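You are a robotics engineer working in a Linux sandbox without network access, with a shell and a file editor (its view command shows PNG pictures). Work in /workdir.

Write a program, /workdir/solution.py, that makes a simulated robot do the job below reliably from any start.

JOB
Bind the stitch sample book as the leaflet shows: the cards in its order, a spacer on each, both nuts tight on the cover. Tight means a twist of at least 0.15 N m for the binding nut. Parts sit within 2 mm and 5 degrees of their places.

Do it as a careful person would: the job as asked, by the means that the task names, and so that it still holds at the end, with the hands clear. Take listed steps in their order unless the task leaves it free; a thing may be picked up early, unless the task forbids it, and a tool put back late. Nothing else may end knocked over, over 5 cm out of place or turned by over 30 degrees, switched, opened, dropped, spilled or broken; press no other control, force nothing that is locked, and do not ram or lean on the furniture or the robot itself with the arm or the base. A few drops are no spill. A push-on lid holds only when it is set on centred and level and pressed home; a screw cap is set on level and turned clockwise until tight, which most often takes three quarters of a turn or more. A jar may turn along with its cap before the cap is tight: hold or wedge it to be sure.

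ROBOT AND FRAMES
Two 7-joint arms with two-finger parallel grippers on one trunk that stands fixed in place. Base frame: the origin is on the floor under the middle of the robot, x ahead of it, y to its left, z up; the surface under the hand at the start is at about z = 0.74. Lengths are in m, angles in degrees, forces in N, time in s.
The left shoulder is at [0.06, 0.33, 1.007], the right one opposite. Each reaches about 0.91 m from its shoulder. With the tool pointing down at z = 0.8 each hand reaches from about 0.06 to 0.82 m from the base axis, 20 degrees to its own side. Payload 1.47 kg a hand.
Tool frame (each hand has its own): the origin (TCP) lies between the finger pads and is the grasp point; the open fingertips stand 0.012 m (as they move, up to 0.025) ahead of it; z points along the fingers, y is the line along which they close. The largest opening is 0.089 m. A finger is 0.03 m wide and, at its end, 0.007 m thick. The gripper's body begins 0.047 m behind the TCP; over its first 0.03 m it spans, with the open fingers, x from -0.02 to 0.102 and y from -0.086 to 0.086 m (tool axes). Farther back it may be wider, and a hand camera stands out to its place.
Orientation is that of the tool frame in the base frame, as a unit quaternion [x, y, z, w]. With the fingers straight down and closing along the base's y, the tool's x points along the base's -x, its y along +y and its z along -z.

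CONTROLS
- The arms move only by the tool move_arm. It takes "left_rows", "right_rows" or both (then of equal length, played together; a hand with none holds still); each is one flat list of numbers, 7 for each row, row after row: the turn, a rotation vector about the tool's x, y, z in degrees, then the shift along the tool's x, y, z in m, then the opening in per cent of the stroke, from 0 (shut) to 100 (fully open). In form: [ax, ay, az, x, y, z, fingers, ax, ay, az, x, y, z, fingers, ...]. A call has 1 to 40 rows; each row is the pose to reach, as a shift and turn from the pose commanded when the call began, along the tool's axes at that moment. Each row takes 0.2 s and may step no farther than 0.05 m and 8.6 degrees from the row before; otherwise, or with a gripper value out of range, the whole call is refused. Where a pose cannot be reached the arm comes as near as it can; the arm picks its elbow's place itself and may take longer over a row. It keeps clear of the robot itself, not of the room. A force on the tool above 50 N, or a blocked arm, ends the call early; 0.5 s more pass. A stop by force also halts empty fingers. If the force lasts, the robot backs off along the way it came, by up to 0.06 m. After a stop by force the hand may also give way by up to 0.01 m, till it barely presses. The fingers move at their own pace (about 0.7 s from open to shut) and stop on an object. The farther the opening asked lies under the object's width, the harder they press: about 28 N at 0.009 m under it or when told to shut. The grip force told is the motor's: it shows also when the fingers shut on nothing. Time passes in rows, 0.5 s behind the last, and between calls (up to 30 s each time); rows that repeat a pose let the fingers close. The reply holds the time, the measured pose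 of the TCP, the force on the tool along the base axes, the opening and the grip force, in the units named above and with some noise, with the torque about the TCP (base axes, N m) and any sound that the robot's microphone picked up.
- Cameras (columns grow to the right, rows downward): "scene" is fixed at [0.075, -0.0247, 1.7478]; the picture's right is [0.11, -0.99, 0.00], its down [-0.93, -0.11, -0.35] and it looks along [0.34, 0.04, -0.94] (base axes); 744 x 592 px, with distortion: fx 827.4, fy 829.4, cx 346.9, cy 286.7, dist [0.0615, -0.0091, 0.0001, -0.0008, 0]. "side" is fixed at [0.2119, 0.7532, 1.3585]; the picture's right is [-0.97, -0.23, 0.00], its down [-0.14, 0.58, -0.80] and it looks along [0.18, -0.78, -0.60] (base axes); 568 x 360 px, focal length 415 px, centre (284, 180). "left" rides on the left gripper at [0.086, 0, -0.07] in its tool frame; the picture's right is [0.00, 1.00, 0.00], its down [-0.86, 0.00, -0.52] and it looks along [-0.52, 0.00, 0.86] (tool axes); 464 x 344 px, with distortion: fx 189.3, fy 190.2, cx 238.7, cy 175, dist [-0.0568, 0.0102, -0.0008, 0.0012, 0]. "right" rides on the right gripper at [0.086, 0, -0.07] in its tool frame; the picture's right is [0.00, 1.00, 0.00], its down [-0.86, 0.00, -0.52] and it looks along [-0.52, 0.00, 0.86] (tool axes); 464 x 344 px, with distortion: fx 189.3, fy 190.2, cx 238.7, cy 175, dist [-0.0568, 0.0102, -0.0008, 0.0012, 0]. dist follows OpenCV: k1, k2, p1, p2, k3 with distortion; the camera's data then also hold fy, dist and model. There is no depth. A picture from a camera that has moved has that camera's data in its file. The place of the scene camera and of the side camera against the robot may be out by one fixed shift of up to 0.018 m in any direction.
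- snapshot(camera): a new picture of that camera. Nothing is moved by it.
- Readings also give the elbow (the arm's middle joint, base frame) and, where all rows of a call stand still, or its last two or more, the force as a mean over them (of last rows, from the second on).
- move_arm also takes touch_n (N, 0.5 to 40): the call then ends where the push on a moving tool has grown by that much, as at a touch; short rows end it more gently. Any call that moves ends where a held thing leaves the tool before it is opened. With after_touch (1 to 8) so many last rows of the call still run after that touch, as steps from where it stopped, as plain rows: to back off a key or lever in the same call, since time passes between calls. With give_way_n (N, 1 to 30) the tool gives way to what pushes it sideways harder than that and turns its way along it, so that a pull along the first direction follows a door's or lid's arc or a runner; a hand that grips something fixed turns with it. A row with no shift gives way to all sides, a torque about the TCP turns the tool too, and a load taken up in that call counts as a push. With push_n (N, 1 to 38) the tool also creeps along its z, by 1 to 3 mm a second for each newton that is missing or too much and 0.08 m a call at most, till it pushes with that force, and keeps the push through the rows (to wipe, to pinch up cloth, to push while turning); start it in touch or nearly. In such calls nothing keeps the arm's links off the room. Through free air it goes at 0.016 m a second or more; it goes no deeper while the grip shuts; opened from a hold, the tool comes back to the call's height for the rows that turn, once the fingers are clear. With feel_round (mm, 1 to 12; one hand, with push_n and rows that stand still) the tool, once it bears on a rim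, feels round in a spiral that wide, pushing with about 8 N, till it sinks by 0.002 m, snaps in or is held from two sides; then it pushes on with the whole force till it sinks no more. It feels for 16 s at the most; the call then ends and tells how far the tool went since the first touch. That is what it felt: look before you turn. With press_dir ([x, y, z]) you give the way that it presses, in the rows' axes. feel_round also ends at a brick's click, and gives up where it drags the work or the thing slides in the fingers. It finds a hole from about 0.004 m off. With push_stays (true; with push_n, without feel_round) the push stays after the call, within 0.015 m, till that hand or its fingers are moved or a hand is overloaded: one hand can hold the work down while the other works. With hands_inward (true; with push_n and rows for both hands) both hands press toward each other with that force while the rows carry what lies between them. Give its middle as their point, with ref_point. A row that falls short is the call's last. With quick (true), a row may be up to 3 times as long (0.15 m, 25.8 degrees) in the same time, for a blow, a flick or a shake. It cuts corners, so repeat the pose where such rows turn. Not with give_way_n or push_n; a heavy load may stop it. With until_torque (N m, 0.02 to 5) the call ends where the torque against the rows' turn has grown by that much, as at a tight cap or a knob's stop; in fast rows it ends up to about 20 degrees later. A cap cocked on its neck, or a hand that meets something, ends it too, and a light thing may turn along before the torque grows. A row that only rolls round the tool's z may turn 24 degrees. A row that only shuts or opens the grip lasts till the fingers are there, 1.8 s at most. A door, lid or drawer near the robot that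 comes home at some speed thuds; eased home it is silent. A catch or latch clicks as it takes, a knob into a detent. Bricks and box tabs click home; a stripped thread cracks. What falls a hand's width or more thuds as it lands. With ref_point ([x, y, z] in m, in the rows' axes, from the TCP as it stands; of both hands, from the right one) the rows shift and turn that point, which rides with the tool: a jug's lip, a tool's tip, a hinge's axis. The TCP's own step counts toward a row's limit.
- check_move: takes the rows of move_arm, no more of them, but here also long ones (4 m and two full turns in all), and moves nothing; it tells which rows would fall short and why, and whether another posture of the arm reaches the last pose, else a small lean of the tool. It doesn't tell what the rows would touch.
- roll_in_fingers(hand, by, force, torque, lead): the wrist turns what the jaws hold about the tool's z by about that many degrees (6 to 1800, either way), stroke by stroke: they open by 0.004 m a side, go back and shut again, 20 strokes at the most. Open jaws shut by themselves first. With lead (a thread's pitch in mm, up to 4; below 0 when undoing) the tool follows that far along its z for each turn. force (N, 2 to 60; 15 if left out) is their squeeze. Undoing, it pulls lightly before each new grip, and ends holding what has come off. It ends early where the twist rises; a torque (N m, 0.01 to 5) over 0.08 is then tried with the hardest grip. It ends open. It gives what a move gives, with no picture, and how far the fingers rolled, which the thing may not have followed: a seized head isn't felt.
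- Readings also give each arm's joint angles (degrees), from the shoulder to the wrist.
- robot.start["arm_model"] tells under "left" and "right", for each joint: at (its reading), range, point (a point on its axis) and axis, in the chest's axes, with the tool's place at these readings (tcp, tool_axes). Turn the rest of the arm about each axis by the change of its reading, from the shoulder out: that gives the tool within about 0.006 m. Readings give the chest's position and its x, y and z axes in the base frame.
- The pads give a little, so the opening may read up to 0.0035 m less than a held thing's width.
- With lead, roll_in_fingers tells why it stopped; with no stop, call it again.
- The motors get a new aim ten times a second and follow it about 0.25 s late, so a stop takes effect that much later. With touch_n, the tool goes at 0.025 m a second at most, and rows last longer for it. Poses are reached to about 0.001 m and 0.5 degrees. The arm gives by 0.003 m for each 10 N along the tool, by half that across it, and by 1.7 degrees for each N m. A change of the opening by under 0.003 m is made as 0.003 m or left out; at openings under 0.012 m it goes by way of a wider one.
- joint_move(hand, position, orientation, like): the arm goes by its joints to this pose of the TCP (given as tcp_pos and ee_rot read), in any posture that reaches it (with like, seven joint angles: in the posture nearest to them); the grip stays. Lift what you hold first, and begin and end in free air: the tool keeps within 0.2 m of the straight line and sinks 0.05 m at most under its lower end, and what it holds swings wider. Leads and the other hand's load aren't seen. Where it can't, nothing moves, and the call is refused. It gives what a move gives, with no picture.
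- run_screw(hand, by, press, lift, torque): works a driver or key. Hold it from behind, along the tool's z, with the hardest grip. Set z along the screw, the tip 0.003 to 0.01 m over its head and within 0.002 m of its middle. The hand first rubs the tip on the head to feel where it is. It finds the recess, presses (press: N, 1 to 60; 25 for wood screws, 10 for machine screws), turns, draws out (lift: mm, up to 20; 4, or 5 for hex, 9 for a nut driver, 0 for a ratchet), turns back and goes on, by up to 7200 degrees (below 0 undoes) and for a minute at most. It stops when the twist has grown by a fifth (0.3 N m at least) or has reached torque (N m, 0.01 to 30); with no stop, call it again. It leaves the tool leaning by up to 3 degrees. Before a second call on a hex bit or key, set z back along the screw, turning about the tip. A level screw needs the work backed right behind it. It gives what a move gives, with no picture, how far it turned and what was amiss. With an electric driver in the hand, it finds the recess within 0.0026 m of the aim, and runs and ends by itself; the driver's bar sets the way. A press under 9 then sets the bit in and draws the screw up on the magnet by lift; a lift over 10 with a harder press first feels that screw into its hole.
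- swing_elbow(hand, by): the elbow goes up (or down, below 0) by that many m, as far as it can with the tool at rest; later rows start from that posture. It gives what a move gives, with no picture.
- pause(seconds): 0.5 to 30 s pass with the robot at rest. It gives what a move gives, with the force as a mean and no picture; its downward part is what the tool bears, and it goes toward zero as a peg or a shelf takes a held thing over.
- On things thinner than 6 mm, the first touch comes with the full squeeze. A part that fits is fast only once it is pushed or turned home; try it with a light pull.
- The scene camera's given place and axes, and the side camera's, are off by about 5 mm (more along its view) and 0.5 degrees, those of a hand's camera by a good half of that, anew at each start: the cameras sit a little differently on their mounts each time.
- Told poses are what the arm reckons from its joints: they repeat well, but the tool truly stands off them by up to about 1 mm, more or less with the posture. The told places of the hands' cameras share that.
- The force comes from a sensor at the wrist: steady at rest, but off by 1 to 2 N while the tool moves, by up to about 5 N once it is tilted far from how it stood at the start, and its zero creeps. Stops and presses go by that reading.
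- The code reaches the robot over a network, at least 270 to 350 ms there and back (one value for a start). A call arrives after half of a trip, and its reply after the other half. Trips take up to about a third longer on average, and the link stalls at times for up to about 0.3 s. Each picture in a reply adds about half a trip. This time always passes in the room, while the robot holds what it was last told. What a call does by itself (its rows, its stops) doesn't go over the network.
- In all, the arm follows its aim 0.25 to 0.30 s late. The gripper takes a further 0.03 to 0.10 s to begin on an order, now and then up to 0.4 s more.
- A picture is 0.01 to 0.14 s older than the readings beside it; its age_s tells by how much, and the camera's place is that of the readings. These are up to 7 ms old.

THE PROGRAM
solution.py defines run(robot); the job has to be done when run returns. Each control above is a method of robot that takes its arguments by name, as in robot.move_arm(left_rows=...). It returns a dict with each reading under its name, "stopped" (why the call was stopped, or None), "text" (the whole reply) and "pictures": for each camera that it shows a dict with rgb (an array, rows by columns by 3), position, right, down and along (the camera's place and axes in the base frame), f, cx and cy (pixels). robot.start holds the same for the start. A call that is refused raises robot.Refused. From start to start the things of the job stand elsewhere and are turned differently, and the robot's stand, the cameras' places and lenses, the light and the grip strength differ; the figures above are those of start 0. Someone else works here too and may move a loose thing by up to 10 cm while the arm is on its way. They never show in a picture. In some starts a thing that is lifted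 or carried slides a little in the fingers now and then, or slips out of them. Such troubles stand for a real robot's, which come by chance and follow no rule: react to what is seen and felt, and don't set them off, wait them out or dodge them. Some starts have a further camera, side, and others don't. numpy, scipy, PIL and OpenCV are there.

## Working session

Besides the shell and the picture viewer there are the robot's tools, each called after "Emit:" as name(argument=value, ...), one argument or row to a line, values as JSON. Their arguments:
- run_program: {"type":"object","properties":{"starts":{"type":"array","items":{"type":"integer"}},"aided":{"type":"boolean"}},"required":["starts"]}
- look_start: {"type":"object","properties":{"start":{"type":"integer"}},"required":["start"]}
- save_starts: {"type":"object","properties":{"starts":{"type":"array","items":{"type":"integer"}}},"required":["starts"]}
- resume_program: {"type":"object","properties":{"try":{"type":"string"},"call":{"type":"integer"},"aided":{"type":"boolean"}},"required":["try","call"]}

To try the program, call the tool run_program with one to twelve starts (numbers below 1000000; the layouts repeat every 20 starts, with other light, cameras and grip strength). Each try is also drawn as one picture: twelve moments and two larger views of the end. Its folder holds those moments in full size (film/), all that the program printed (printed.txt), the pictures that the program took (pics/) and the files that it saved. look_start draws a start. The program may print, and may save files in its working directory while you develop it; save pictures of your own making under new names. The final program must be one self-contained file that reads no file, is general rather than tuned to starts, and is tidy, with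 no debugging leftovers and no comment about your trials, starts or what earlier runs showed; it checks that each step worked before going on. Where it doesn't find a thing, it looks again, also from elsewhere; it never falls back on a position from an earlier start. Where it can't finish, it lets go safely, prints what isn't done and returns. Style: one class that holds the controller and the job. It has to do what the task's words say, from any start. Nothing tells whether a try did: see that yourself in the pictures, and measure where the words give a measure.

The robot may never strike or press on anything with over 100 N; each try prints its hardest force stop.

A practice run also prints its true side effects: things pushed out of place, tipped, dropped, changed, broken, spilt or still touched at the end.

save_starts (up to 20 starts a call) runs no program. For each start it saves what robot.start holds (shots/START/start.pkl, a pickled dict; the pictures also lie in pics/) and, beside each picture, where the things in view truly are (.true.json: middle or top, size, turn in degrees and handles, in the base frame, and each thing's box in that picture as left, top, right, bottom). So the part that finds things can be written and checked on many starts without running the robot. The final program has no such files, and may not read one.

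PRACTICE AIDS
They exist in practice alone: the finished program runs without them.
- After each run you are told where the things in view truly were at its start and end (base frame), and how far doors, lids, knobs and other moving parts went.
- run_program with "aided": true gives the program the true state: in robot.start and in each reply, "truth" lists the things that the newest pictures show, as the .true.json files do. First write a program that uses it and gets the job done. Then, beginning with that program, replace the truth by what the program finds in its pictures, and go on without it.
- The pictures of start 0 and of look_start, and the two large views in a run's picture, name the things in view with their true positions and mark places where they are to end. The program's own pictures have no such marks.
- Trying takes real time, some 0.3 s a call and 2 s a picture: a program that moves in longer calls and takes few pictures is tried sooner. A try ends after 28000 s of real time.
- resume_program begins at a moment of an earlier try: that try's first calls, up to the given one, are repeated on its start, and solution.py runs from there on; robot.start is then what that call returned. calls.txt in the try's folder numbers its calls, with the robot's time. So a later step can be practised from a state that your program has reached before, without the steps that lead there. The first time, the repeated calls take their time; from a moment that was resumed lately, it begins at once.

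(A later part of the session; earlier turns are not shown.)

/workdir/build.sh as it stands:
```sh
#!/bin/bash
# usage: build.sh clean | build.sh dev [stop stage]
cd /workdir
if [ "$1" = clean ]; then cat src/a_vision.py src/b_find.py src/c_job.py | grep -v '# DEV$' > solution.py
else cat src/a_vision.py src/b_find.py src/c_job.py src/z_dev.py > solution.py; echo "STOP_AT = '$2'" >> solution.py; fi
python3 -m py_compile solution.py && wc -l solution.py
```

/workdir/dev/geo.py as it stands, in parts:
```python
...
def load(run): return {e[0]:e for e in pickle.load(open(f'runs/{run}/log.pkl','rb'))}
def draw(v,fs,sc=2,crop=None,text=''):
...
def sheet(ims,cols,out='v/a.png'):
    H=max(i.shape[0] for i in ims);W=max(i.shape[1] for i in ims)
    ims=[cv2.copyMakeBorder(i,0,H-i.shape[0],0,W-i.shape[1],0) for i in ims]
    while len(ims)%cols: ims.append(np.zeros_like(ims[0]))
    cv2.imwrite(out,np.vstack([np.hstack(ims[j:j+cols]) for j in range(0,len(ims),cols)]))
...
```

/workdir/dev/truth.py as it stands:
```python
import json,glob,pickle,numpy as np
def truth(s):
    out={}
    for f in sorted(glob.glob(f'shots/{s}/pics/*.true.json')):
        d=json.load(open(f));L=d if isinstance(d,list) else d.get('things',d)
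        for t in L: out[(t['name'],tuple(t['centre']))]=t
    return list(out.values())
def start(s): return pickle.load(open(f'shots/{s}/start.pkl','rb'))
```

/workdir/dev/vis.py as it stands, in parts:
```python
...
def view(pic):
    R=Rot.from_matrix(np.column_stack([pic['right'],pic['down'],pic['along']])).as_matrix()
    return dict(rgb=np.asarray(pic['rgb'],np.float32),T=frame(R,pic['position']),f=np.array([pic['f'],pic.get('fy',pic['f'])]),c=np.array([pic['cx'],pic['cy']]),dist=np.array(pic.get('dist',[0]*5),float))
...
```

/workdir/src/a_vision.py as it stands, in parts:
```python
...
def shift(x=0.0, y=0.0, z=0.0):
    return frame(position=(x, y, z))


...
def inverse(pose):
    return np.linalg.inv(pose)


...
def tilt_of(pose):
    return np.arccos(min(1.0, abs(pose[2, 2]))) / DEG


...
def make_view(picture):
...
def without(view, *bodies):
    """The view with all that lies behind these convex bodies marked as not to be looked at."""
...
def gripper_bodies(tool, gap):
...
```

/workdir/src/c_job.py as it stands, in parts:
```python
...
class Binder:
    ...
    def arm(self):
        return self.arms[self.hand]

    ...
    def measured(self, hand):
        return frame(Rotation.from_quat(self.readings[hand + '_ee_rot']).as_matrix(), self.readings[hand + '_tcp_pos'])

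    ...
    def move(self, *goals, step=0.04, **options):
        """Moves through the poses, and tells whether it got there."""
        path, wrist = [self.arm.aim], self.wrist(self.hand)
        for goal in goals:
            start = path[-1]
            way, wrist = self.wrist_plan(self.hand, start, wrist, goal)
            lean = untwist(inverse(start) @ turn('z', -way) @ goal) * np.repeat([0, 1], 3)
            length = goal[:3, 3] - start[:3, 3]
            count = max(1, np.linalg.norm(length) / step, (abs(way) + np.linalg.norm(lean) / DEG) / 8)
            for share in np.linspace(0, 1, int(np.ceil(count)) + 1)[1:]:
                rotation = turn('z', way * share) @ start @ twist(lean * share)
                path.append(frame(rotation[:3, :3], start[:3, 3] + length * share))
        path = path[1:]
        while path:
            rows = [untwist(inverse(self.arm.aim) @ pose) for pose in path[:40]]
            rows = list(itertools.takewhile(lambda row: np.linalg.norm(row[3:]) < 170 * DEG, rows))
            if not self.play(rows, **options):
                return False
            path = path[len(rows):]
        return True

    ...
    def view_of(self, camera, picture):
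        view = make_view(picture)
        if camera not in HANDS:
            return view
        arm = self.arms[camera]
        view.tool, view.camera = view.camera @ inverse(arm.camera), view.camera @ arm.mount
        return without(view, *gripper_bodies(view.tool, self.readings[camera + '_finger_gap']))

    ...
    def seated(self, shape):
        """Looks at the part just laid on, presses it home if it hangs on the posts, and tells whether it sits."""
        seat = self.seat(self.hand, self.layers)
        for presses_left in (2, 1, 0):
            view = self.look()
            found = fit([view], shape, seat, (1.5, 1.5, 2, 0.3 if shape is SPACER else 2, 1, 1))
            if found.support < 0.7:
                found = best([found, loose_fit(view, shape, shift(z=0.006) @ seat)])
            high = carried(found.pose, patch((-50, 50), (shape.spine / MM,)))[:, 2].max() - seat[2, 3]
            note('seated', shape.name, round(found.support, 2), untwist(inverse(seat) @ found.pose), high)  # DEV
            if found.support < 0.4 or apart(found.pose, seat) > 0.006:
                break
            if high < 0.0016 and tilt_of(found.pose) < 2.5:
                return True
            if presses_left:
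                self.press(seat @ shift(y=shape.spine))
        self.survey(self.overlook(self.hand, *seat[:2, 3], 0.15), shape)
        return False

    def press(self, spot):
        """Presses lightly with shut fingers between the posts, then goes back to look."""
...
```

```bash
cd /workdir; sed -n '/STAGE ready/,$p' runs/008_start17/trace.txt | sed -n '28,62p' | cut -c1-200; echo ...; sed -n '/STAGE ready/,$p' runs/008_start17/trace.txt | grep -v '^   #' | sed -n '19,60p' | cut -c1-200
```

```text
   #44 t104 w171 r n16 (0.6248 0.0596 0.8025) y90 j-59 e[0.0 0.0 -0.1 | -0.12 0.05 -0.04] F(-0.5 0.8 0.4) Tz-0.03 g56.0/16 {'touch_n': 4}  stopped in row 4 (right hand): TOUCH 
   #45 t106 w174 r n16 (0.6249 0.0597 0.8022) y90 j-59 e[0.1 0.1 0.0 | -0.37 -0.19 0.04] F(-1 0.8 0.2) Tz-0.02 g56.0/16 {'touch_n': 6}  stopped in row 4 (right hand): TOUCH 
   #46 t108 w176 r n2 (0.6248 0.0597 0.8023) y90 j-59 e[0.1 0.0 -0.1 | 0.12 -0.19 -0.04] F(-0.3 0.5 -0.1) Tz-0.02 g68.4/0    
   #47 t109 w178 r n3 (0.6243 0.0598 0.8364) y90 j-59 e[0.2 -0.5 0.5 | 0.10 -0.15 -0.03] F(-0.3 0.5 -0.7) Tz0.00 g68.4/0    
   #48 PIC 11 right
seated card 0.48 [-1.1 2.8 14.8 | 16.26 8.15 0.69] 0.02734
   #49 t111 w182 r n3 (0.6443 0.0598 0.7955) y90 j-59 e[0.0 0.5 -0.3 | 0.08 -0.12 -0.03] F(-0.2 0.4 -0.1) Tz-0.01 g0.0/15    
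   #50 t114 w186 r n10 (0.644 0.0598 0.7775) y90 j-59 e[0.0 0.2 0.0 | 0.08 -0.12 -0.03] F(-0.1 1 0.3) Tz-0.01 g0.0/22 {'touch_n': 5}  stopped in row 10 (right hand): TOUCH 
   #51 t116 w189 r n4 (0.6434 0.0596 0.8365) y90 j-59 e[-0.2 -0.4 0.4 | -0.00 -0.20 -0.03] F(-0.3 0.5 -0.4) Tz0.00 g0.0/15    
   #52 t117 w191 r n1 (0.625 0.0597 0.8365) y90 j-58 e[0.1 0.3 0.3 | -0.00 -0.04 -0.03] F(-0.3 1 -0.2) Tz0.00 g68.4/0    
   #53 PIC 12 right
seated card 0.94 [0.2 0.7 0.8 | 0.63 -0.38 0.07] 0.001365
   #54 t121 w196 r n12 (0.4786 -0.0462 0.836) y0 j26 e[-0.5 -0.2 0.9 | 0.30 0.20 0.29] F(-0.2 0.7 -0.6) Tz-0.01 g36.4/0    
   #55 PIC 13 right
inspect spacer [479.2 -46.4 760.7 | 0.05 -0.26 0.41] ((1 [481.4 -49.9 759.2 | -0.00 -0.18 0.38] 0.176) (1 [480.3 60.4 757.7 | -0.09 -0.02 0.33] 0.08975) (0.88 [479.9 115.5 757.3 | -0.12 -0.08 0.17] 0.
   #56 t124 w200 r n2 (0.481 -0.0499 0.8007) y0 j23 e[-0.3 -0.0 -0.8 | 0.00 -0.18 0.04] F(-0.4 0.6 -0.4) Tz-0.01 g36.4/0    
   #57 t126 w203 r n6 (0.4808 -0.0496 0.7797) y0 j22 e[-0.6 -0.3 0.2 | 0.00 -0.18 0.04] F(-0.2 0.9 -0.1) Tz-0.01 g36.4/0 {'touch_n': 4}   
   #58 t128 w205 r n2 (0.4807 -0.0497 0.7796) y0 j22 e[-0.7 -0.2 0.3 | 0.00 -0.18 0.04] F(-0.3 0.9 -0.1) Tz-0.01 g16.0/17    
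   #59 t130 w209 r n4 (0.4817 -0.0495 0.8362) y0 j26 e[0.5 -0.4 0.7 | 0.00 -0.03 0.03] F(-0.4 0.8 -0.1) Tz-0.01 g16.0/16    
   #60 t133 w215 r n13 (0.6094 0.043 0.8362) y77 j-46 e[0.4 0.4 0.7 | -0.04 -0.19 -0.27] F(-0.4 0.7 -0.2) Tz-0.02 g9.5/0   stopped in row 11 (right hand): the held thing left the tool 
   #61 PIC 14 right
held spacer 0.37 [-6.8 0.0 0.1 | -0.03 23.14 -0.18] [609.0 37.6 816.3 | -15.86 19.33 75.77]
   #62 t135 w218 r n1 (0.6095 0.0432 0.8363) y77 j-46 e[0.5 0.4 0.6 | -0.10 -0.06 -0.22] F(-0.4 0.7 -0.2) Tz-0.02 g9.5/0    
   #63 t136 w219 r n2 (0.6095 0.0432 0.8363) y77 j-46 e[0.4 0.3 0.5 | -0.08 -0.05 -0.17] F(-0.4 0.7 -0.3) Tz-0.02 g27.5/0    
   #64 t138 w221 r n4 (0.6093 0.0242 0.8958) y90 j-67 e[0.3 -0.2 -0.0 | -0.31 0.02 -0.20] F(-0.3 0.6 -0.2) Tz-0.03 g27.5/0    
   #65 PIC 15 right
   #66 t142 w228 r n13 (0.48 0.0028 0.8375) y0 j31 e[-0.0 0.7 -0.6 | 0.12 0.09 0.07] F(-0.5 0.6 -0.3) Tz-0.01 g35.6/0    
   #67 PIC 16 right
inspect spacer [480.0 3.5 756.6 | -0.01 -0.02 0.18] ((1 [481.2 5.1 759.0 | 0.01 -0.12 0.42] 0.1199) (1 [480.1 115.8 757.5 | -0.06 0.13 0.44] 0.1412) (0.97 [479.7 171.0 757.2 | -0.06 0.15 0.45] 0.1669)
   #68 t144 w231 r n2 (0.4819 0.0058 0.8001) y0 j29 e[0.7 -0.7 -0.4 | -0.01 -0.01 0.19] F(0.1 0.9 -0.2) Tz-0.01 g35.6/0    
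   #69 t146 w233 r n6 (0.4817 0.0046 0.7792) y0 j28 e[0.5 0.5 0.5 | -0.01 -0.01 0.07] F(-0.6 0.3 0.1) Tz-0.01 g35.6/0 {'touch_n': 4}   
   #70 t148 w236 r n2 (0.4814 0.0048 0.7794) y0 j28 e[0.2 0.3 0.3 | -0.01 -0.01 -0.39] F(-0.3 0.8 -0.1) Tz-0.01 g16.0/16    
   #71 t150 w238 r n4 (0.4808 0.0045 0.8368) y1 j30 e[-0.4 0.6 0.1 | -0.01 -0.00 -0.31] F(0.1 1 -0.2) Tz-0.02 g16.0/17    
   #72 t153 w245 r n13 (0.6324 0.0599 0.83) y91 j-58 e[-0.1 0.4 0.3 | 0.09 -0.08 0.08] F(-0.3 1 0.1) Tz0.00 g16.0/17    
   #73 PIC 17 right
...
held card 0.69 [0.2 0.5 0.5 | 0.66 0.44 0.04] [609.6 58.7 808.9 | 0.71 -0.33 -90.03]
jig 0.61 [0.2 0.1 0.0 | 0.00 0.00 0.00]
held card 0.73 [0.2 -0.0 -0.4 | 0.67 -0.85 0.01] [621.6 59.0 786.9 | -0.18 -1.53 -89.99]
seated card 0.77 [0.6 -0.0 3.3 | -1.36 1.27 0.30] 0.003908
seated card 0.61 [1.1 -0.1 1.3 | -0.64 -0.99 0.18] 0.001936
seated card 0.81 [0.5 -0.2 3.3 | -0.31 1.28 0.09] 0.004319
inspect card [625.2 74.1 762.4 | 0.08 0.02 -90.00] ((0.82 [623.3 59.6 762.1 | -0.19 1.15 -89.49] 1.053))
held card 0.79 [-0.9 -1.9 1.3 | 0.56 1.69 0.00] [610.6 60.9 811.7 | 2.05 0.63 -89.34]
jig 0.53 [-0.3 -0.1 0.0 | 0.00 0.00 0.01]
held card 0.82 [0.1 0.0 0.2 | 0.12 -0.38 0.03] [612.2 59.2 809.9 | -0.18 -0.38 -89.57]
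jig 0.63 [-0.2 -0.2 0.0 | 0.00 0.00 0.01]
held card 0.8 [-0.0 0.0 -0.1 | -0.07 0.09 -0.00] [624.3 60.2 789.3 | 0.31 0.09 -89.56]
seated card 0.86 [-0.6 1.2 3.1 | -0.49 0.46 0.12] 0.003341
seated card 0.82 [-0.1 0.5 3.2 | -0.78 0.36 0.06] 0.003253
seated card 0.88 [-0.1 0.8 3.2 | -0.65 0.44 0.06] 0.003321
inspect card [624.7 59.4 761.8 | 0.03 0.06 -89.79] ((0.84 [624.1 59.9 762.1 | -0.56 1.38 -89.65] 1.34))
held card 0.7 [-0.0 -1.6 2.0 | -1.58 1.38 -0.01] [610.9 60.0 811.6 | -0.16 2.28 -89.63]
jig 0.49 [-0.3 -0.0 0.0 | 0.00 0.00 0.00]
held card 0.71 [-0.2 0.0 0.1 | -0.10 -0.04 0.01] [624.3 60.6 788.5 | 0.20 -0.35 -89.73]
seated card 0.88 [-0.6 1.1 3.1 | -0.77 0.35 0.21] 0.00314
seated card 0.88 [-0.4 -0.1 3.1 | 0.19 0.23 0.02] 0.003409
seated card 0.84 [-0.4 -0.1 3.1 | -0.50 0.33 0.03] 0.003189
inspect card [623.8 59.9 761.6 | 0.09 0.17 -89.71] ((0.82 [623.7 59.7 762.1 | -0.00 1.10 -89.65] 0.9914))
held card 0.77 [-0.5 -1.3 1.7 | 1.73 2.28 0.11] [610.9 59.8 811.5 | 3.19 0.61 -89.55]
jig 0.6 [-0.0 -0.1 0.0 | 0.00 0.00 0.01]
held card 0.75 [-0.1 -0.0 0.1 | 0.20 0.06 0.02] [624.5 60.1 788.5 | 0.39 -0.58 -89.48]
seated card 0.87 [-0.0 1.0 3.1 | -0.98 0.26 0.19] 0.003013
seated card 0.86 [0.1 0.7 3.1 | -0.97 0.25 0.13] 0.002972
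seated card 0.82 [0.0 0.9 3.0 | -0.31 0.40 0.11] 0.00326
inspect card [624.5 59.1 761.2 | -0.12 0.11 -89.73] ((0.76 [624.6 60.0 762.2 | -0.55 1.09 -89.61] 1.098))
held card 0.77 [1.1 -0.9 0.8 | 1.03 1.71 -0.17] [611.5 58.0 811.1 | 2.11 0.25 -89.77]
jig 0.63 [-0.2 -0.1 0.0 | 0.00 0.00 0.01]
held card 0.7 [0.1 -0.0 0.0 | 0.37 -0.32 0.02] [624.5 60.6 789.4 | 0.12 -0.85 -89.29]
seated card 0.85 [0.4 0.7 2.8 | -0.83 0.21 0.04] 0.002668
seated card 0.83 [0.2 0.5 3.3 | -0.85 0.32 0.00] 0.00325
seated card 0.83 [1.0 0.2 2.7 | -1.14 0.32 0.06] 0.002569
Stopped because a card would not go onto the posts. Not done: card 2, spacer 2, card 3, spacer 3, card 4, spacer 4, card 5, spacer 5, the front cover, the first nut, the second nut, trying the first n
wall 787.0841693878174 epoch 1798130855.6939218
```

```bash
cd /workdir; sed -n '/STAGE ready/,$p' runs/008_start17/trace.txt | sed -n '14,27p' | cut -c1-170; cat > dev/pics.py <<'E'
# usage: pics.py run cols scale [x0,x1,y0,y1] ids...
exec(open('dev/geo.py').read())
run,cols,sc=sys.argv[1],int(sys.argv[2]),float(sys.argv[3]);ids=sys.argv[4:];crop=None
if ',' in ids[0]: crop=[int(x) for x in ids[0].split(',')];ids=ids[1:]
L=load(run);ims=[]
for i in ids:
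    t,c,r,last=L[int(i)];v=make_view(r['pictures'][c]);v.free[:]=1
    ims.append(draw(v,[],sc*(464/v.rgb.shape[1] if crop is None else 1),crop,f'{i} {c}'))
sheet(ims,cols)
E
python3 dev/pics.py 008_start17 3 1 10 11 14 15 19 23
```

```text
   #33 t89 w141 r n6 (0.6251 0.0599 0.8113) y90 j-60 e[0.3 0.4 0.1 | 0.07 -0.13 -0.22] F(-0.2 0.7 0.5) Tz-0.01 g56.0/16 {'touch_n': 3}  stopped in row 5 (right hand): TOU
   #34 t90 w144 r n3 (0.6254 0.0599 0.8113) y90 j-60 e[0.3 0.7 0.1 | 0.07 -0.13 -0.14] F(-0.1 0.8 0.7) Tz-0.02 g56.0/17 {'touch_n': 4}  stopped in row 3 (right hand): TOU
   #35 t92 w148 r n3 (0.6254 0.0601 0.8111) y90 j-59 e[0.5 0.7 0.1 | -0.33 -0.38 0.02] F(0 0.6 0.2) Tz0.00 g56.0/16 {'touch_n': 6}  stopped in row 3 (right hand): TOUCH 
   #36 t94 w150 r n2 (0.6251 0.0598 0.8366) y90 j-59 e[0.2 0.4 0.3 | 0.15 0.27 0.02] F(0.1 0.5 -0.6) Tz-0.02 g56.0/17    
   #37 t95 w152 r n2 (0.6131 0.0591 0.8267) y90 j-59 e[-0.5 0.4 0.2 | -0.13 0.10 -0.04] F(0 0.7 -0.2) Tz-0.01 g56.0/17    
   #38 PIC 9 right
held card 0.92 [0.0 -0.0 -0.0 | 0.02 -0.03 0.01] [612.6 59.4 809.5 | 0.29 -0.19 -89.52]
jig 0.42 [-0.1 -0.1 0.0 | 0.00 0.00 0.01]
   #39 t97 w156 r n5 (0.6252 0.0592 0.8156) y90 j-59 e[-0.5 0.5 0.3 | -0.15 0.07 -0.05] F(-0.1 0.3 -0.4) Tz-0.01 g56.0/17    
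   #40 t99 w160 r n6 (0.6252 0.0597 0.8117) y90 j-59 e[0.1 0.4 -0.1 | -0.12 0.05 -0.04] F(-0.3 0.6 0.4) Tz-0.03 g56.0/16 {'touch_n': 3}  stopped in row 5 (right hand): TO
   #41 t101 w163 r n4 (0.6247 0.0594 0.8052) y90 j-59 e[-0.2 -0.1 0.2 | -0.12 0.05 -0.04] F(-0.2 0.5 -0.3) Tz0.00 g56.0/16 {'touch_n': 4}   
   #42 PIC 10 right
held card 0.91 [-0.0 -0.0 -0.0 | 0.05 -0.03 0.02] [624.4 59.7 788.5 | 0.30 -0.27 -89.50]
   #43 t103 w168 r n17 (0.6247 0.0596 0.8026) y90 j-59 e[0.0 -0.1 0.0 | -0.12 0.05 -0.04] F(-0.4 0.6 0.4) Tz-0.02 g56.0/17 {'touch_n': 3}  stopped in row 4 (right hand): 
```

View /workdir/v/a.png

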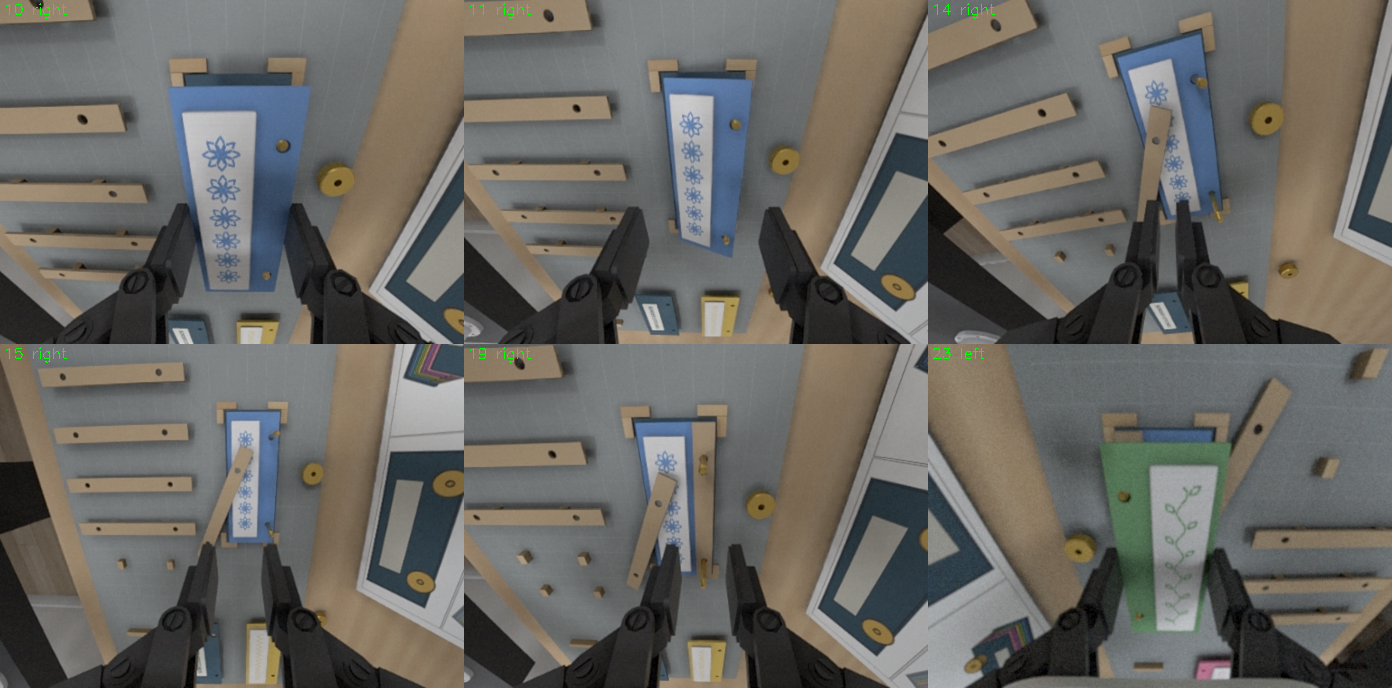

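```bash
cd /workdir; python3 - <<'E'
p='src/c_job.py';s=open(p).read()
def rep(a,b):
    global s
    assert s.count(a)==1,(s.count(a),a)
    s=s.replace(a,b)
rep("        view.tool, view.camera = view.camera @ inverse(arm.camera), view.camera @ arm.mount\n        return without(view, *gripper_bodies(view.tool, self.readings[camera + '_finger_gap']))",
    "        fingers = gripper_bodies(view.camera @ inverse(arm.camera), self.readings[camera + '_finger_gap'])\n        view.tool, view.camera = self.measured(camera), view.camera @ arm.mount\n        return without(view, *fingers)")
rep("        path = path[1:]\n        while path:","        path = path[1:] + path[-1:] * (0 if options else 2)\n        while path:")
rep("            if high < 0.0016 and tilt_of(found.pose) < 2.5:\n                return True\n            if presses_left:\n                self.press(seat @ shift(y=shape.spine))",
    "            if high < (0.0028 if presses_left else 0.005) and tilt_of(found.pose) < 3:\n                return True\n            if presses_left:\n                self.press(seat @ shift(y=shape.spine))")
open(p,'w').write(s)
E
./build.sh dev ''
```

```text
1400 solution.py
```

Emit:
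run_program(
  starts=[0,2,3,5,8],
)

```text
start 0: the program ran to its end; ended at 664 s after 302 calls; force stops 0; side effects: none; picture: runs/009_start0/film.png
truly, at the start (base frame, m): sample card middle [0.348, -0.275, 0.758], turned -90.0 degrees; spacer strip middle [0.38, 0.12, 0.756], turned 0.0 degrees; sample card middle [0.548, 0.295, 0.758], turned -90.0 degrees; spacer strip middle [0.38, 0.065, 0.756], turned 0.0 degrees; sample card middle [0.548, -0.275, 0.758], turned -90.0 degrees; spacer strip middle [0.38, 0.01, 0.756], turned 0.0 degrees; sample card middle [0.348, 0.295, 0.758], turned -90.0 degrees; spacer strip middle [0.38, -0.045, 0.756], turned 0.0 degrees; sample card middle [0.448, 0.295, 0.758], turned -90.0 degrees; spacer strip middle [0.38, -0.1, 0.756], turned 0.0 degrees; front cover middle [0.448, -0.275, 0.756], turned -90.0 degrees; binding nut middle [0.604, 0.235, 0.752], turned -105.0 degrees; binding nut middle [0.335, -0.134, 0.752], turned -99.0 degrees; book parts board middle [0.448, 0.01, 0.747], turned -90.0 degrees; sample book leaflet middle [0.747, -0.022, 0.873], turned -90.0 degrees; back cover middle [0.523, 0.01, 0.768], turned -90.0 degrees
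truly, at the end (base frame, m): sample card middle [0.523, 0.01, 0.753], turned -90.0 degrees; spacer strip middle [0.542, 0.009, 0.76], turned -90.0 degrees; sample card middle [0.523, 0.01, 0.759], turned -90.0 degrees; spacer strip middle [0.543, 0.01, 0.772], turned -90.0 degrees; sample card middle [0.522, 0.009, 0.765], turned -90.0 degrees; spacer strip middle [0.543, 0.01, 0.778], turned -90.0 degrees; sample card middle [0.522, 0.01, 0.771], turned -90.0 degrees; spacer strip middle [0.542, 0.01, 0.766], turned 90.0 degrees; sample card middle [0.523, 0.009, 0.777], turned -90.0 degrees; spacer strip middle [0.542, 0.009, 0.754], turned 90.0 degrees; front cover middle [0.523, 0.01, 0.781], turned -90.0 degrees; binding nut middle [0.542, 0.06, 0.789], turned -162.0 degrees; binding nut middle [0.543, -0.04, 0.789], turned -128.0 degrees
The book is bound and both nuts are tight.
wall 1257.9317724704742 epoch 1798132210.6397307

start 2: the program ran to its end; ended at 821 s after 392 calls; force stops 0; side effects: none; picture: runs/009_start2/film.png
truly, at the start (base frame, m): sample card middle [0.398, -0.375, 0.758], turned -90.0 degrees; spacer strip middle [0.43, 0.02, 0.756], turned 0.0 degrees; sample card middle [0.598, 0.195, 0.758], turned -90.0 degrees; spacer strip middle [0.43, -0.035, 0.756], turned 0.0 degrees; sample card middle [0.598, -0.375, 0.758], turned -90.0 degrees; spacer strip middle [0.43, -0.09, 0.756], turned 0.0 degrees; sample card middle [0.398, 0.195, 0.758], turned -90.0 degrees; spacer strip middle [0.43, -0.145, 0.756], turned 0.0 degrees; sample card middle [0.498, 0.195, 0.758], turned -90.0 degrees; spacer strip middle [0.43, -0.2, 0.756], turned 0.0 degrees; front cover middle [0.498, -0.375, 0.756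], turned -90.0 degrees; binding nut middle [0.665, 0.117, 0.749], turned 150.0 degrees; binding nut middle [0.398, -0.257, 0.752], turned 63.0 degrees; book parts board middle [0.498, -0.09, 0.747], turned -90.0 degrees; back cover middle [0.573, -0.09, 0.768], turned -90.0 degrees; sample book leaflet middle [0.821, -0.174, 0.873], turned -91.0 degrees
truly, at the end (base frame, m): sample card middle [0.573, -0.09, 0.753], turned -90.0 degrees; spacer strip middle [0.593, -0.091, 0.76], turned -90.0 degrees; sample card middle [0.573, -0.09, 0.759], turned -90.0 degrees; spacer strip middle [0.593, -0.09, 0.772], turned -90.0 degrees; sample card middle [0.573, -0.091, 0.765], turned -90.0 degrees; spacer strip middle [0.594, -0.09, 0.778], turned -90.0 degrees; sample card middle [0.573, -0.089, 0.771], turned -90.0 degrees; spacer strip middle [0.593, -0.091, 0.766], turned 90.0 degrees; sample card middle [0.573, -0.09, 0.777], turned -90.0 degrees; spacer strip middle [0.593, -0.09, 0.754], turned -90.0 degrees; front cover middle [0.573, -0.09, 0.781], turned -90.0 degrees; binding nut middle [0.53, 0.065, 0.752], turned 158.0 degrees; binding nut middle [0.593, -0.14, 0.789], turned -63.0 degrees; book parts board middle [0.498, -0.09, 0.747], turned -90.0 degrees
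Stopped because a nut would not go down its post. Not done: the second nut, trying the first nut again.
wall 1362.3587653636932 epoch 1798132211.8433056

start 3: the program ran to its end; ended at 518 s after 262 calls; force stops 0; side effects: none; picture: runs/009_start3/film.png
truly, at the start (base frame, m): sample card middle [0.398, -0.275, 0.758], turned -90.0 degrees; spacer strip middle [0.43, 0.12, 0.756], turned 0.0 degrees; sample card middle [0.598, 0.295, 0.758], turned -90.0 degrees; spacer strip middle [0.43, 0.065, 0.756], turned 0.0 degrees; sample card middle [0.598, -0.275, 0.758], turned -90.0 degrees; spacer strip middle [0.43, 0.01, 0.756], turned 0.0 degrees; sample card middle [0.398, 0.295, 0.758], turned -90.0 degrees; spacer strip middle [0.43, -0.045, 0.756], turned 0.0 degrees; sample card middle [0.498, 0.295, 0.758], turned -90.0 degrees; spacer strip middle [0.43, -0.1, 0.756], turned 0.0 degrees; front cover middle [0.498, -0.275, 0.756], turned -90.0 degrees; binding nut middle [0.615, 0.172, 0.752], turned 36.0 degrees; binding nut middle [0.345, -0.16, 0.752], turned 28.0 degrees; book parts board middle [0.498, 0.01, 0.747], turned -90.0 degrees; back cover middle [0.573, 0.01, 0.768], turned -90.0 degrees
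truly, at the end (base frame, m): sample card middle [0.574, 0.01, 0.753], turned -90.0 degrees; spacer strip middle [0.593, 0.01, 0.76], turned 91.0 degrees; sample card middle [0.574, 0.009, 0.759], turned -90.0 degrees; spacer strip middle [0.571, 0.011, 0.775], turned 88.0 degrees; sample card middle [0.574, 0.011, 0.765], turned -90.0 degrees; spacer strip middle [0.594, 0.009, 0.772], turned 90.0 degrees; sample card middle [0.573, 0.01, 0.771], turned -90.0 degrees; spacer strip middle [0.593, 0.011, 0.766], turned 90.0 degrees; sample card middle [0.573, 0.01, 0.78], turned -90.0 degrees; spacer strip middle [0.593, 0.01, 0.754], turned 90.0 degrees; front cover middle [0.498, -0.275, 0.756], turned -90.0 degrees; binding nut middle [0.615, 0.172, 0.752], turned 36.0 degrees; binding nut middle [0.345, -0.16, 0.752], turned 28.0 degrees
Stopped because a spacer is nowhere to be seen. Not done: spacer 5, the front cover, the first nut, the second nut, trying the first nut again.
wall 740.0459728240967 epoch 1798132242.949079

start 5: the program ran to its end; ended at 457 s after 221 calls; force stops 0; side effects: none; picture: runs/009_start5/film.png
truly, at the start (base frame, m): sample card middle [0.298, -0.375, 0.758], turned -90.0 degrees; spacer strip middle [0.33, 0.02, 0.756], turned 0.0 degrees; sample card middle [0.498, 0.195, 0.758], turned -90.0 degrees; spacer strip middle [0.33, -0.035, 0.756], turned 0.0 degrees; sample card middle [0.498, -0.375, 0.758], turned -90.0 degrees; spacer strip middle [0.33, -0.09, 0.756], turned 0.0 degrees; sample card middle [0.298, 0.195, 0.758], turned -90.0 degrees; spacer strip middle [0.33, -0.145, 0.756], turned 0.0 degrees; sample card middle [0.398, 0.195, 0.758], turned -90.0 degrees; spacer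 strip middle [0.33, -0.2, 0.756], turned 0.0 degrees; front cover middle [0.398, -0.375, 0.756], turned -90.0 degrees; binding nut middle [0.571, 0.112, 0.746], turned -61.0 degrees; binding nut middle [0.434, -0.263, 0.752], turned 118.0 degrees; back cover middle [0.473, -0.09, 0.768], turned -90.0 degrees; sample book leaflet middle [0.72, -0.126, 0.873], turned -95.0 degrees; book parts board middle [0.398, -0.09, 0.747], turned -90.0 degrees
truly, at the end (base frame, m): sample card middle [0.474, -0.09, 0.753], turned -90.0 degrees; spacer strip middle [0.494, -0.089, 0.76], turned -90.0 degrees; sample card middle [0.473, -0.09, 0.759], turned -90.0 degrees; spacer strip middle [0.493, -0.09, 0.772], turned -90.0 degrees; sample card middle [0.473, -0.09, 0.765], turned -90.0 degrees; spacer strip middle [0.33, -0.077, 0.754], turned -1.0 degrees; sample card middle [0.473, -0.09, 0.771], turned -90.0 degrees; spacer strip middle [0.494, -0.09, 0.766], turned 90.0 degrees; sample card middle [0.474, -0.089, 0.777], turned -90.0 degrees; spacer strip middle [0.494, -0.09, 0.754], turned 90.0 degrees; front cover middle [0.398, -0.375, 0.756], turned -90.0 degrees; binding nut middle [0.571, 0.112, 0.746], turned -61.0 degrees; binding nut middle [0.434, -0.263, 0.752], turned 118.0 degrees; teal stitched napkin middle [0.586, 0.502, 0.741], its own corners [[0.718, 0.381, 0.741], [0.709, 0.625, 0.742], [0.462, 0.618, 0.741], [0.471, 0.374, 0.743]], 100% lying open; book parts board middle [0.398, -0.09, 0.747], turned -90.0 degrees; back cover middle [0.473, -0.09, 0.768], turned -90.0 degrees
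Stopped because a spacer is nowhere to be seen. Not done: spacer 5, the front cover, the first nut, the second nut, trying the first nut again.
wall 658.4687514305115 epoch 1798132211.570638

start 8: the program ran to its end; ended at 681 s after 307 calls; force stops 0; side effects: none; picture: runs/009_start8/film.png
truly, at the start (base frame, m): sample card middle [0.398, -0.325, 0.758], turned -90.0 degrees; spacer strip middle [0.43, 0.07, 0.756], turned 0.0 degrees; sample card middle [0.598, 0.245, 0.758], turned -90.0 degrees; spacer strip middle [0.43, 0.015, 0.756], turned 0.0 degrees; sample card middle [0.598, -0.325, 0.758], turned -90.0 degrees; spacer strip middle [0.43, -0.04, 0.756], turned 0.0 degrees; sample card middle [0.398, 0.245, 0.758], turned -90.0 degrees; spacer strip middle [0.43, -0.095, 0.756], turned 0.0 degrees; sample card middle [0.498, 0.245, 0.758], turned -90.0 degrees; spacer strip middle [0.43, -0.15, 0.756], turned 0.0 degrees; front cover middle [0.498, -0.325, 0.756], turned -90.0 degrees; binding nut middle [0.631, 0.108, 0.752], turned 89.0 degrees; binding nut middle [0.324, -0.025, 0.746], turned 64.0 degrees; book parts board middle [0.498, -0.04, 0.747], turned -90.0 degrees; back cover middle [0.573, -0.04, 0.768], turned -90.0 degrees; sample book leaflet middle [0.808, -0.119, 0.873], turned -93.0 degrees
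truly, at the end (base frame, m): sample card middle [0.573, -0.04, 0.753], turned -91.0 degrees; spacer strip middle [0.593, -0.04, 0.76], turned -91.0 degrees; sample card middle [0.574, -0.04, 0.759], turned -91.0 degrees; spacer strip middle [0.593, -0.041, 0.772], turned -91.0 degrees; sample card middle [0.573, -0.04, 0.765], turned -90.0 degrees; spacer strip middle [0.593, -0.041, 0.778], turned -91.0 degrees; sample card middle [0.573, -0.04, 0.771], turned -90.0 degrees; spacer strip middle [0.593, -0.04, 0.766], turned -91.0 degrees; sample card middle [0.573, -0.04, 0.777], turned -91.0 degrees; spacer strip middle [0.593, -0.04, 0.754], turned -91.0 degrees; front cover middle [0.573, -0.04, 0.781], turned -90.0 degrees; binding nut middle [0.594, 0.01, 0.789], turned -26.0 degrees; binding nut middle [0.593, -0.09, 0.789], turned 19.0 degrees
The book is bound and both nuts are tight.
wall 1216.7604038715363 epoch 1798132211.5426338
```

```bash
cd /workdir; sed -n '/STAGE stacked/,$p' runs/009_start0/trace.txt | sed -n '1,75p' | sed 's/stopped in row/row/; s/(left hand)://; s/(right hand)://' | cut -c1-210
```

```text
STAGE stacked 398.2 624 197
   #198 PIC 51 scene
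   #199 t403 w630 r n12 (0.3472 -0.1087 0.8371) y18 j41 e[0.7 0.4 -0.1 | -0.11 -0.02 -0.18] F(0 -0.8 -0.4) Tz0.01 g44.5/0    
   #200 PIC 52 right
   #201 t406 w633 r n4 (0.3616 -0.1566 0.8375) y18 j38 e[-0.2 0.4 -0.5 | -0.10 -0.13 -0.18] F(0.1 -0.7 -0.1) Tz0.01 g44.5/0    
   #202 PIC 53 right
inspect nut [353.6 -132.5 751.7 | 6.69 -3.46 -89.71] ((0.77 [334.6 -134.0 758.4 | 3.54 -6.64 -90.06] 6.777))
   #203 t413 w642 r n23 (0.3355 -0.1344 0.7971) y163 j-81 e[-0.5 -0.2 -0.8 | 0.00 -0.00 0.02] F(-0.1 -0.3 -0.1) Tz0.02 g40.4/0    
   #204 t415 w644 r n6 (0.3347 -0.1342 0.7762) y163 j-79 e[0.3 -0.2 0.1 | 0.00 -0.00 0.02] F(0 -0.6 -0.1) Tz0.00 g40.4/0 {'touch_n': 4}   
   #205 t417 w647 r n2 (0.3348 -0.1342 0.7765) y163 j-79 e[0.2 -0.2 -0.2 | 0.00 -0.00 0.02] F(0.2 -0.6 0) Tz0.00 g23.7/14    
   #206 t419 w651 r n7 (0.335 -0.1346 0.8371) y163 j-83 e[-0.1 -0.5 -0.1 | 0.00 -0.00 0.02] F(0 -0.5 -0.4) Tz0.00 g23.7/14    
   #207 t422 w655 r n8 (0.4866 -0.145 0.7926) y-180 j-117 e[-0.2 0.1 0.3 | 0.11 -0.24 -0.15] F(-0.3 -0.7 -0.5) Tz-0.01 g23.7/14    
   #208 t425 w660 r n9 (0.4863 -0.1449 0.7774) y-180 j-117 e[0.1 0.2 0.0 | 0.11 -0.23 -0.15] F(-0.2 -0.4 0.4) Tz0.00 g23.7/14 {'touch_n': 3}  row 9  TOUCH 
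   #209 t426 w662 r n2 (0.4864 -0.1449 0.7774) y-180 j-117 e[0.0 0.2 0.0 | 0.12 0.34 -0.26] F(-0.2 -0.7 -0.2) Tz-0.01 g36.0/0    
   #210 t428 w665 r n6 (0.4867 -0.1454 0.8367) y-180 j-119 e[-0.3 -0.4 0.2 | 0.09 0.04 -0.10] F(0.3 -0.7 -0.4) Tz-0.02 g36.0/0    
   #211 t432 w669 r n15 (0.4592 -0.1448 0.837) y90 j-31 e[0.1 0.2 -0.0 | -0.08 -0.24 0.16] F(-0.2 -0.6 -0.1) Tz0.00 g43.9/0    
   #212 PIC 54 right
   #213 t434 w672 r n4 (0.5085 -0.1451 0.8366) y90 j-34 e[-0.2 -0.5 0.4 | -0.08 -0.24 0.16] F(-0.3 -0.5 -0.2) Tz0.02 g43.9/0    
   #214 PIC 55 right
inspect nut [484.0 -144.9 760.0 | 0.00 0.00 -89.81] ((0.8 [483.1 -145.9 759.9 | 1.04 7.91 -179.77] 5.081))
   #215 t437 w677 r n4 (0.483 -0.1452 0.7973) y90 j-30 e[0.4 -0.2 0.5 | -0.08 -0.24 -0.00] F(0 -0.6 0.1) Tz0.01 g40.0/0    
   #216 t439 w679 r n5 (0.4834 -0.1459 0.7779) y90 j-29 e[-0.3 0.2 -0.1 | 0.00 0.32 0.08] F(-0.1 -0.6 -0.2) Tz0.02 g40.0/0 {'touch_n': 4}   
   #217 t441 w681 r n2 (0.4832 -0.1459 0.7779) y90 j-29 e[-0.3 0.0 -0.1 | 0.00 0.32 0.08] F(0 -0.8 -0.3) Tz0.02 g23.7/13    
   #218 t443 w685 r n6 (0.4833 -0.1456 0.8366) y90 j-33 e[0.1 0.1 0.4 | 0.08 0.18 0.06] F(0 -0.6 -0.2) Tz0.01 g23.7/13    
   #219 t445 w687 r n4 (0.5436 -0.126 0.845) y90 j-36 e[0.3 -0.1 -0.0 | 0.08 -0.08 0.16] F(0 -0.7 -0.7) Tz0.00 g23.7/13    
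   #220 PIC 56 right
held nut 0.81 [-0.1 0.0 0.1 | 0.00 1.84 0.00] [543.4 -126.3 827.1 | 1.74 -2.65 89.83]
post [0.4 0.1 0.0 | 0.00 0.00 0.00]
   #221 t447 w692 r n5 (0.5446 -0.0398 0.8451) y90 j-29 e[0.1 0.5 -0.1 | 0.16 -0.00 0.16] F(-0.2 -0.8 -0.6) Tz0.00 g23.7/14    
   #222 t449 w696 r n6 (0.5445 -0.0397 0.8269) y90 j-28 e[0.2 0.4 -0.0 | 0.16 -0.00 0.16] F(0 -0.6 -0.2) Tz0.00 g23.7/14    
   #223 t452 w706 r n8 (0.5444 -0.0397 0.8195) y90 j-28 e[0.2 0.3 -0.0 | -0.01 0.00 0.16] F(-0.3 -0.7 0.1) Tz-0.01 g23.1/13 {'touch_n': 3}  row 8  TOUCH 
   #224 PIC 57 right
held nut 0.79 [-0.2 0.1 0.1 | -0.00 0.10 -0.00] [544.1 -40.2 801.6 | 1.66 -2.69 89.83]
   #225 t454 w714 r n2 (0.5445 -0.0397 0.8196) y90 j-28 e[0.2 0.4 -0.1 | 0.16 0.00 0.16] F(-0.1 -0.7 0.1) Tz0.01 g35.6/0    
   #226 t455 w716 r n3 (0.5443 -0.0395 0.8183) y90 j-28 e[0.1 0.2 0.6 | 0.16 -0.00 0.16] F(-0.1 -0.7 0.2) Tz0.00 g35.6/0    
   #227 t458 w718 r n7 (0.5439 -0.0397 0.8193) y-130 j-162 e[0.2 0.1 -0.5 | 0.02 -0.02 -0.50] F(0.1 -0.8 -0.2) Tz-0.01 g35.6/0    
   #228 t462 w750 r n15 (0.5443 -0.0398 0.8181) y-106 j151 e[0.1 -0.3 -0.8 | 0.02 -0.01 0.27] F(-0.5 -0.8 2.9) Tz0.03 g22.0/11 {'until_torque': 0.1}   
stroke 313.2 None
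   #229 t466 w758 r n15 (0.5438 -0.039 0.8176) y-146 j-146 e[-0.1 0.7 -0.3 | 0.08 -0.24 -0.40] F(0.1 0 0.2) Tz0.01 g35.6/0    
   #230 t470 w784 r n15 (0.5442 -0.0396 0.817) y-122 j166 e[0.0 -0.2 -0.4 | -0.00 -0.23 0.16] F(1.6 0.8 0) Tz0.03 g22.0/11 {'until_torque': 0.1}   
stroke 312 None
   #231 t474 w792 r n15 (0.5437 -0.0393 0.8169) y-148 j-144 e[0.2 0.3 -0.3 | -0.25 0.07 -0.21] F(-0.1 -0.5 -0.2) Tz0.01 g36.0/0    
   #232 t478 w815 r n15 (0.5441 -0.0397 0.8166) y-124 j168 e[0.1 -0.3 -0.7 | 0.09 -0.07 0.04] F(-0.3 1.9 0.2) Tz0.00 g24.1/15 {'until_torque': 0.1}   
stroke 311.6 None
   #233 t483 w822 r n15 (0.5437 -0.0388 0.8164) y-148 j-143 e[-0.1 0.7 -0.5 | 0.13 0.15 -0.09] F(0 -0.4 -0.1) Tz0.00 g36.0/0    
   #234 t488 w853 r n15 (0.5441 -0.0391 0.8157) y-124 j168 e[-0.3 -0.0 -0.4 | 0.08 -0.11 -0.03] F(0 -0.6 0.5) Tz0.03 g22.4/10 {'until_torque': 0.1}   
stroke 311.6 None
   #235 t492 w859 r n16 (0.544 -0.0401 0.8148) y-148 j-144 e[0.3 -0.7 0.5 | -0.09 -0.05 -0.14] F(-0.3 -0.7 -0.1) Tz0.01 g36.0/0    
   #236 t497 w884 r n15 (0.5437 -0.04 0.8145) y-124 j168 e[0.6 -0.1 -0.1 | -0.11 -0.20 0.14] F(-0.9 -0.8 -0.2) Tz-0.01 g24.1/15 {'until_torque': 0.1}   
stroke 311.6 None
   #237 t501 w892 r n15 (0.5444 -0.0401 0.8143) y-148 j-144 e[-0.1 -0.8 0.1 | -0.15 -0.18 -0.11] F(0.2 -0.6 0) Tz0.00 g36.4/0    
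   #238 t506 w923 r n15 (0.544 -0.0392 0.814) y-124 j169 e[-0.3 0.2 -0.3 | 0.06 -0.20 0.26] F(-0.4 -0.7 0) Tz0.01 g22.4/10 {'until_torque': 0.1}   
stroke 312.1 None
   #239 t510 w931 r n16 (0.5447 -0.0401 0.8144) y-147 j-144 e[-0.3 -0.8 -0.7 | -0.12 -0.15 -0.18] F(0.2 -1 -0.2) Tz0.01 g36.0/0    
   #240 t514 w946 r n15 (0.544 -0.0391 0.8137) y28 j30 e[0.1 -0.6 -0.3 | 0.04 -0.13 -0.58] F(0.5 -0.6 0.5) Tz-0.04 g22.0/11 {'until_torque': 0.1}  row 10  the torque grew by the amount asked 
stroke 174.1 row 10  the torque grew by the amount asked; the commanded pose is now the measured one
   #241 t516 w949 r n2 (0.5439 -0.039 0.8137) y29 j29 e[0.1 -0.7 -0.3 | 0.04 -0.13 -0.75] F(0 -0.8 0.2) Tz0.02 g35.6/0    
   #242 t523 w974 r n38 (0.5438 -0.0392 0.8135) y-14 j69 e[-0.4 -0.3 -0.1 | -0.01 -0.19 -0.10] F(0 -0.8 0) Tz-0.08 g22.4/27 {'until_torque': 0.26}  row 18  the torque grew by the amount asked 
stroke 39.7 row 18  the torque grew by the amount asked; the commanded pose is now the measured one
   #243 t524 w978 r n2 (0.5439 -0.0392 0.8136) y-14 j68 e[-0.3 -0.3 -0.2 | -0.01 -0.19 -0.21] F(0.1 -0.7 -0.1) Tz0.01 g39.6/0    
   #244 t526 w980 r n4 (0.5434 -0.0395 0.8374) y-14 j67 e[-0.6 0.2 -0.4 | -0.01 -0.15 -0.17] F(-0.2 -0.7 -0.2) Tz0.02 g39.6/0    
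   #245 t530 w983 r n16 (0.5187 -0.0699 0.8471) y90 j-29 e[-0.2 0.0 -0.1 | -0.16 -0.00 -0.32] F(-0.1 -0.7 -0.3) Tz0.01 g39.6/0    
   #246 PIC 58 right
   #247 t532 w985 r n4 (0.5687 -0.0695 0.8468) y90 j-33 e[0.2 0.0 0.2 | 0.16 -0.00 -0.16] F(0.1 -0.8 -0.2) Tz0.02 g39.6/0    
   #248 PIC 59 right
nut ((0.74 [-0.5 -0.4 2.0 | 4.57 3.73 119.58] 4.885))
   #249 t536 w990 r n13 (0.3209 -0.3906 1.01) y90 j-56 e[-0.6 0.9 0.1 | 0.16 -0.00 -0.16] F(0 -0.8 -0.2) Tz0.00 g39.6/0    
   #250 t540 w993 l n13 (0.6478 0.2368 0.8368) y-90 j55 e[0.3 0.4 0.2 | 0.08 -0.24 0.16] F(-0.1 -0.8 0) Tz0.00 g44.5/0    
   #251 PIC 60 left
   #252 t542 w996 l n4 (0.5978 0.2361 0.8372) y-90 j52 e[1.0 0.4 -0.2 | 0.08 -0.24 0.16] F(-0.2 -0.8 -0.2) Tz0.00 g44.5/0    
   #253 PIC 61 left
inspect nut [623.6 237.0 761.1 | 3.64 3.95 60.09] ((0.75 [603.7 235.5 759.3 | -3.54 -0.35 -0.03] 3.553))
   #254 t545 w1000 l n4 (0.6033 0.2342 0.7967) y-90 j50 e[1.1 0.4 0.5 | 0.00 -0.16 0.16] F(-0.2 -1 -0.2) Tz0.00 g40.4/0    
   #255 t547 w1002 l n5 (0.6035 0.2351 0.7768) y-90 j49 e[0.2 0.2 0.4 | 0.00 -0.16 0.16] F(-0.3 -0.7 -0.1) Tz0.00 g40.4/0 {'touch_n': 4}   
   #256 t549 w1004 l n2 (0.6034 0.235 0.7768) y-90 j49 e[0.3 0.3 0.4 | 0.00 -0.16 0.16] F(-0.3 -1 -0.3) Tz0.01 g22.4/10    
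```

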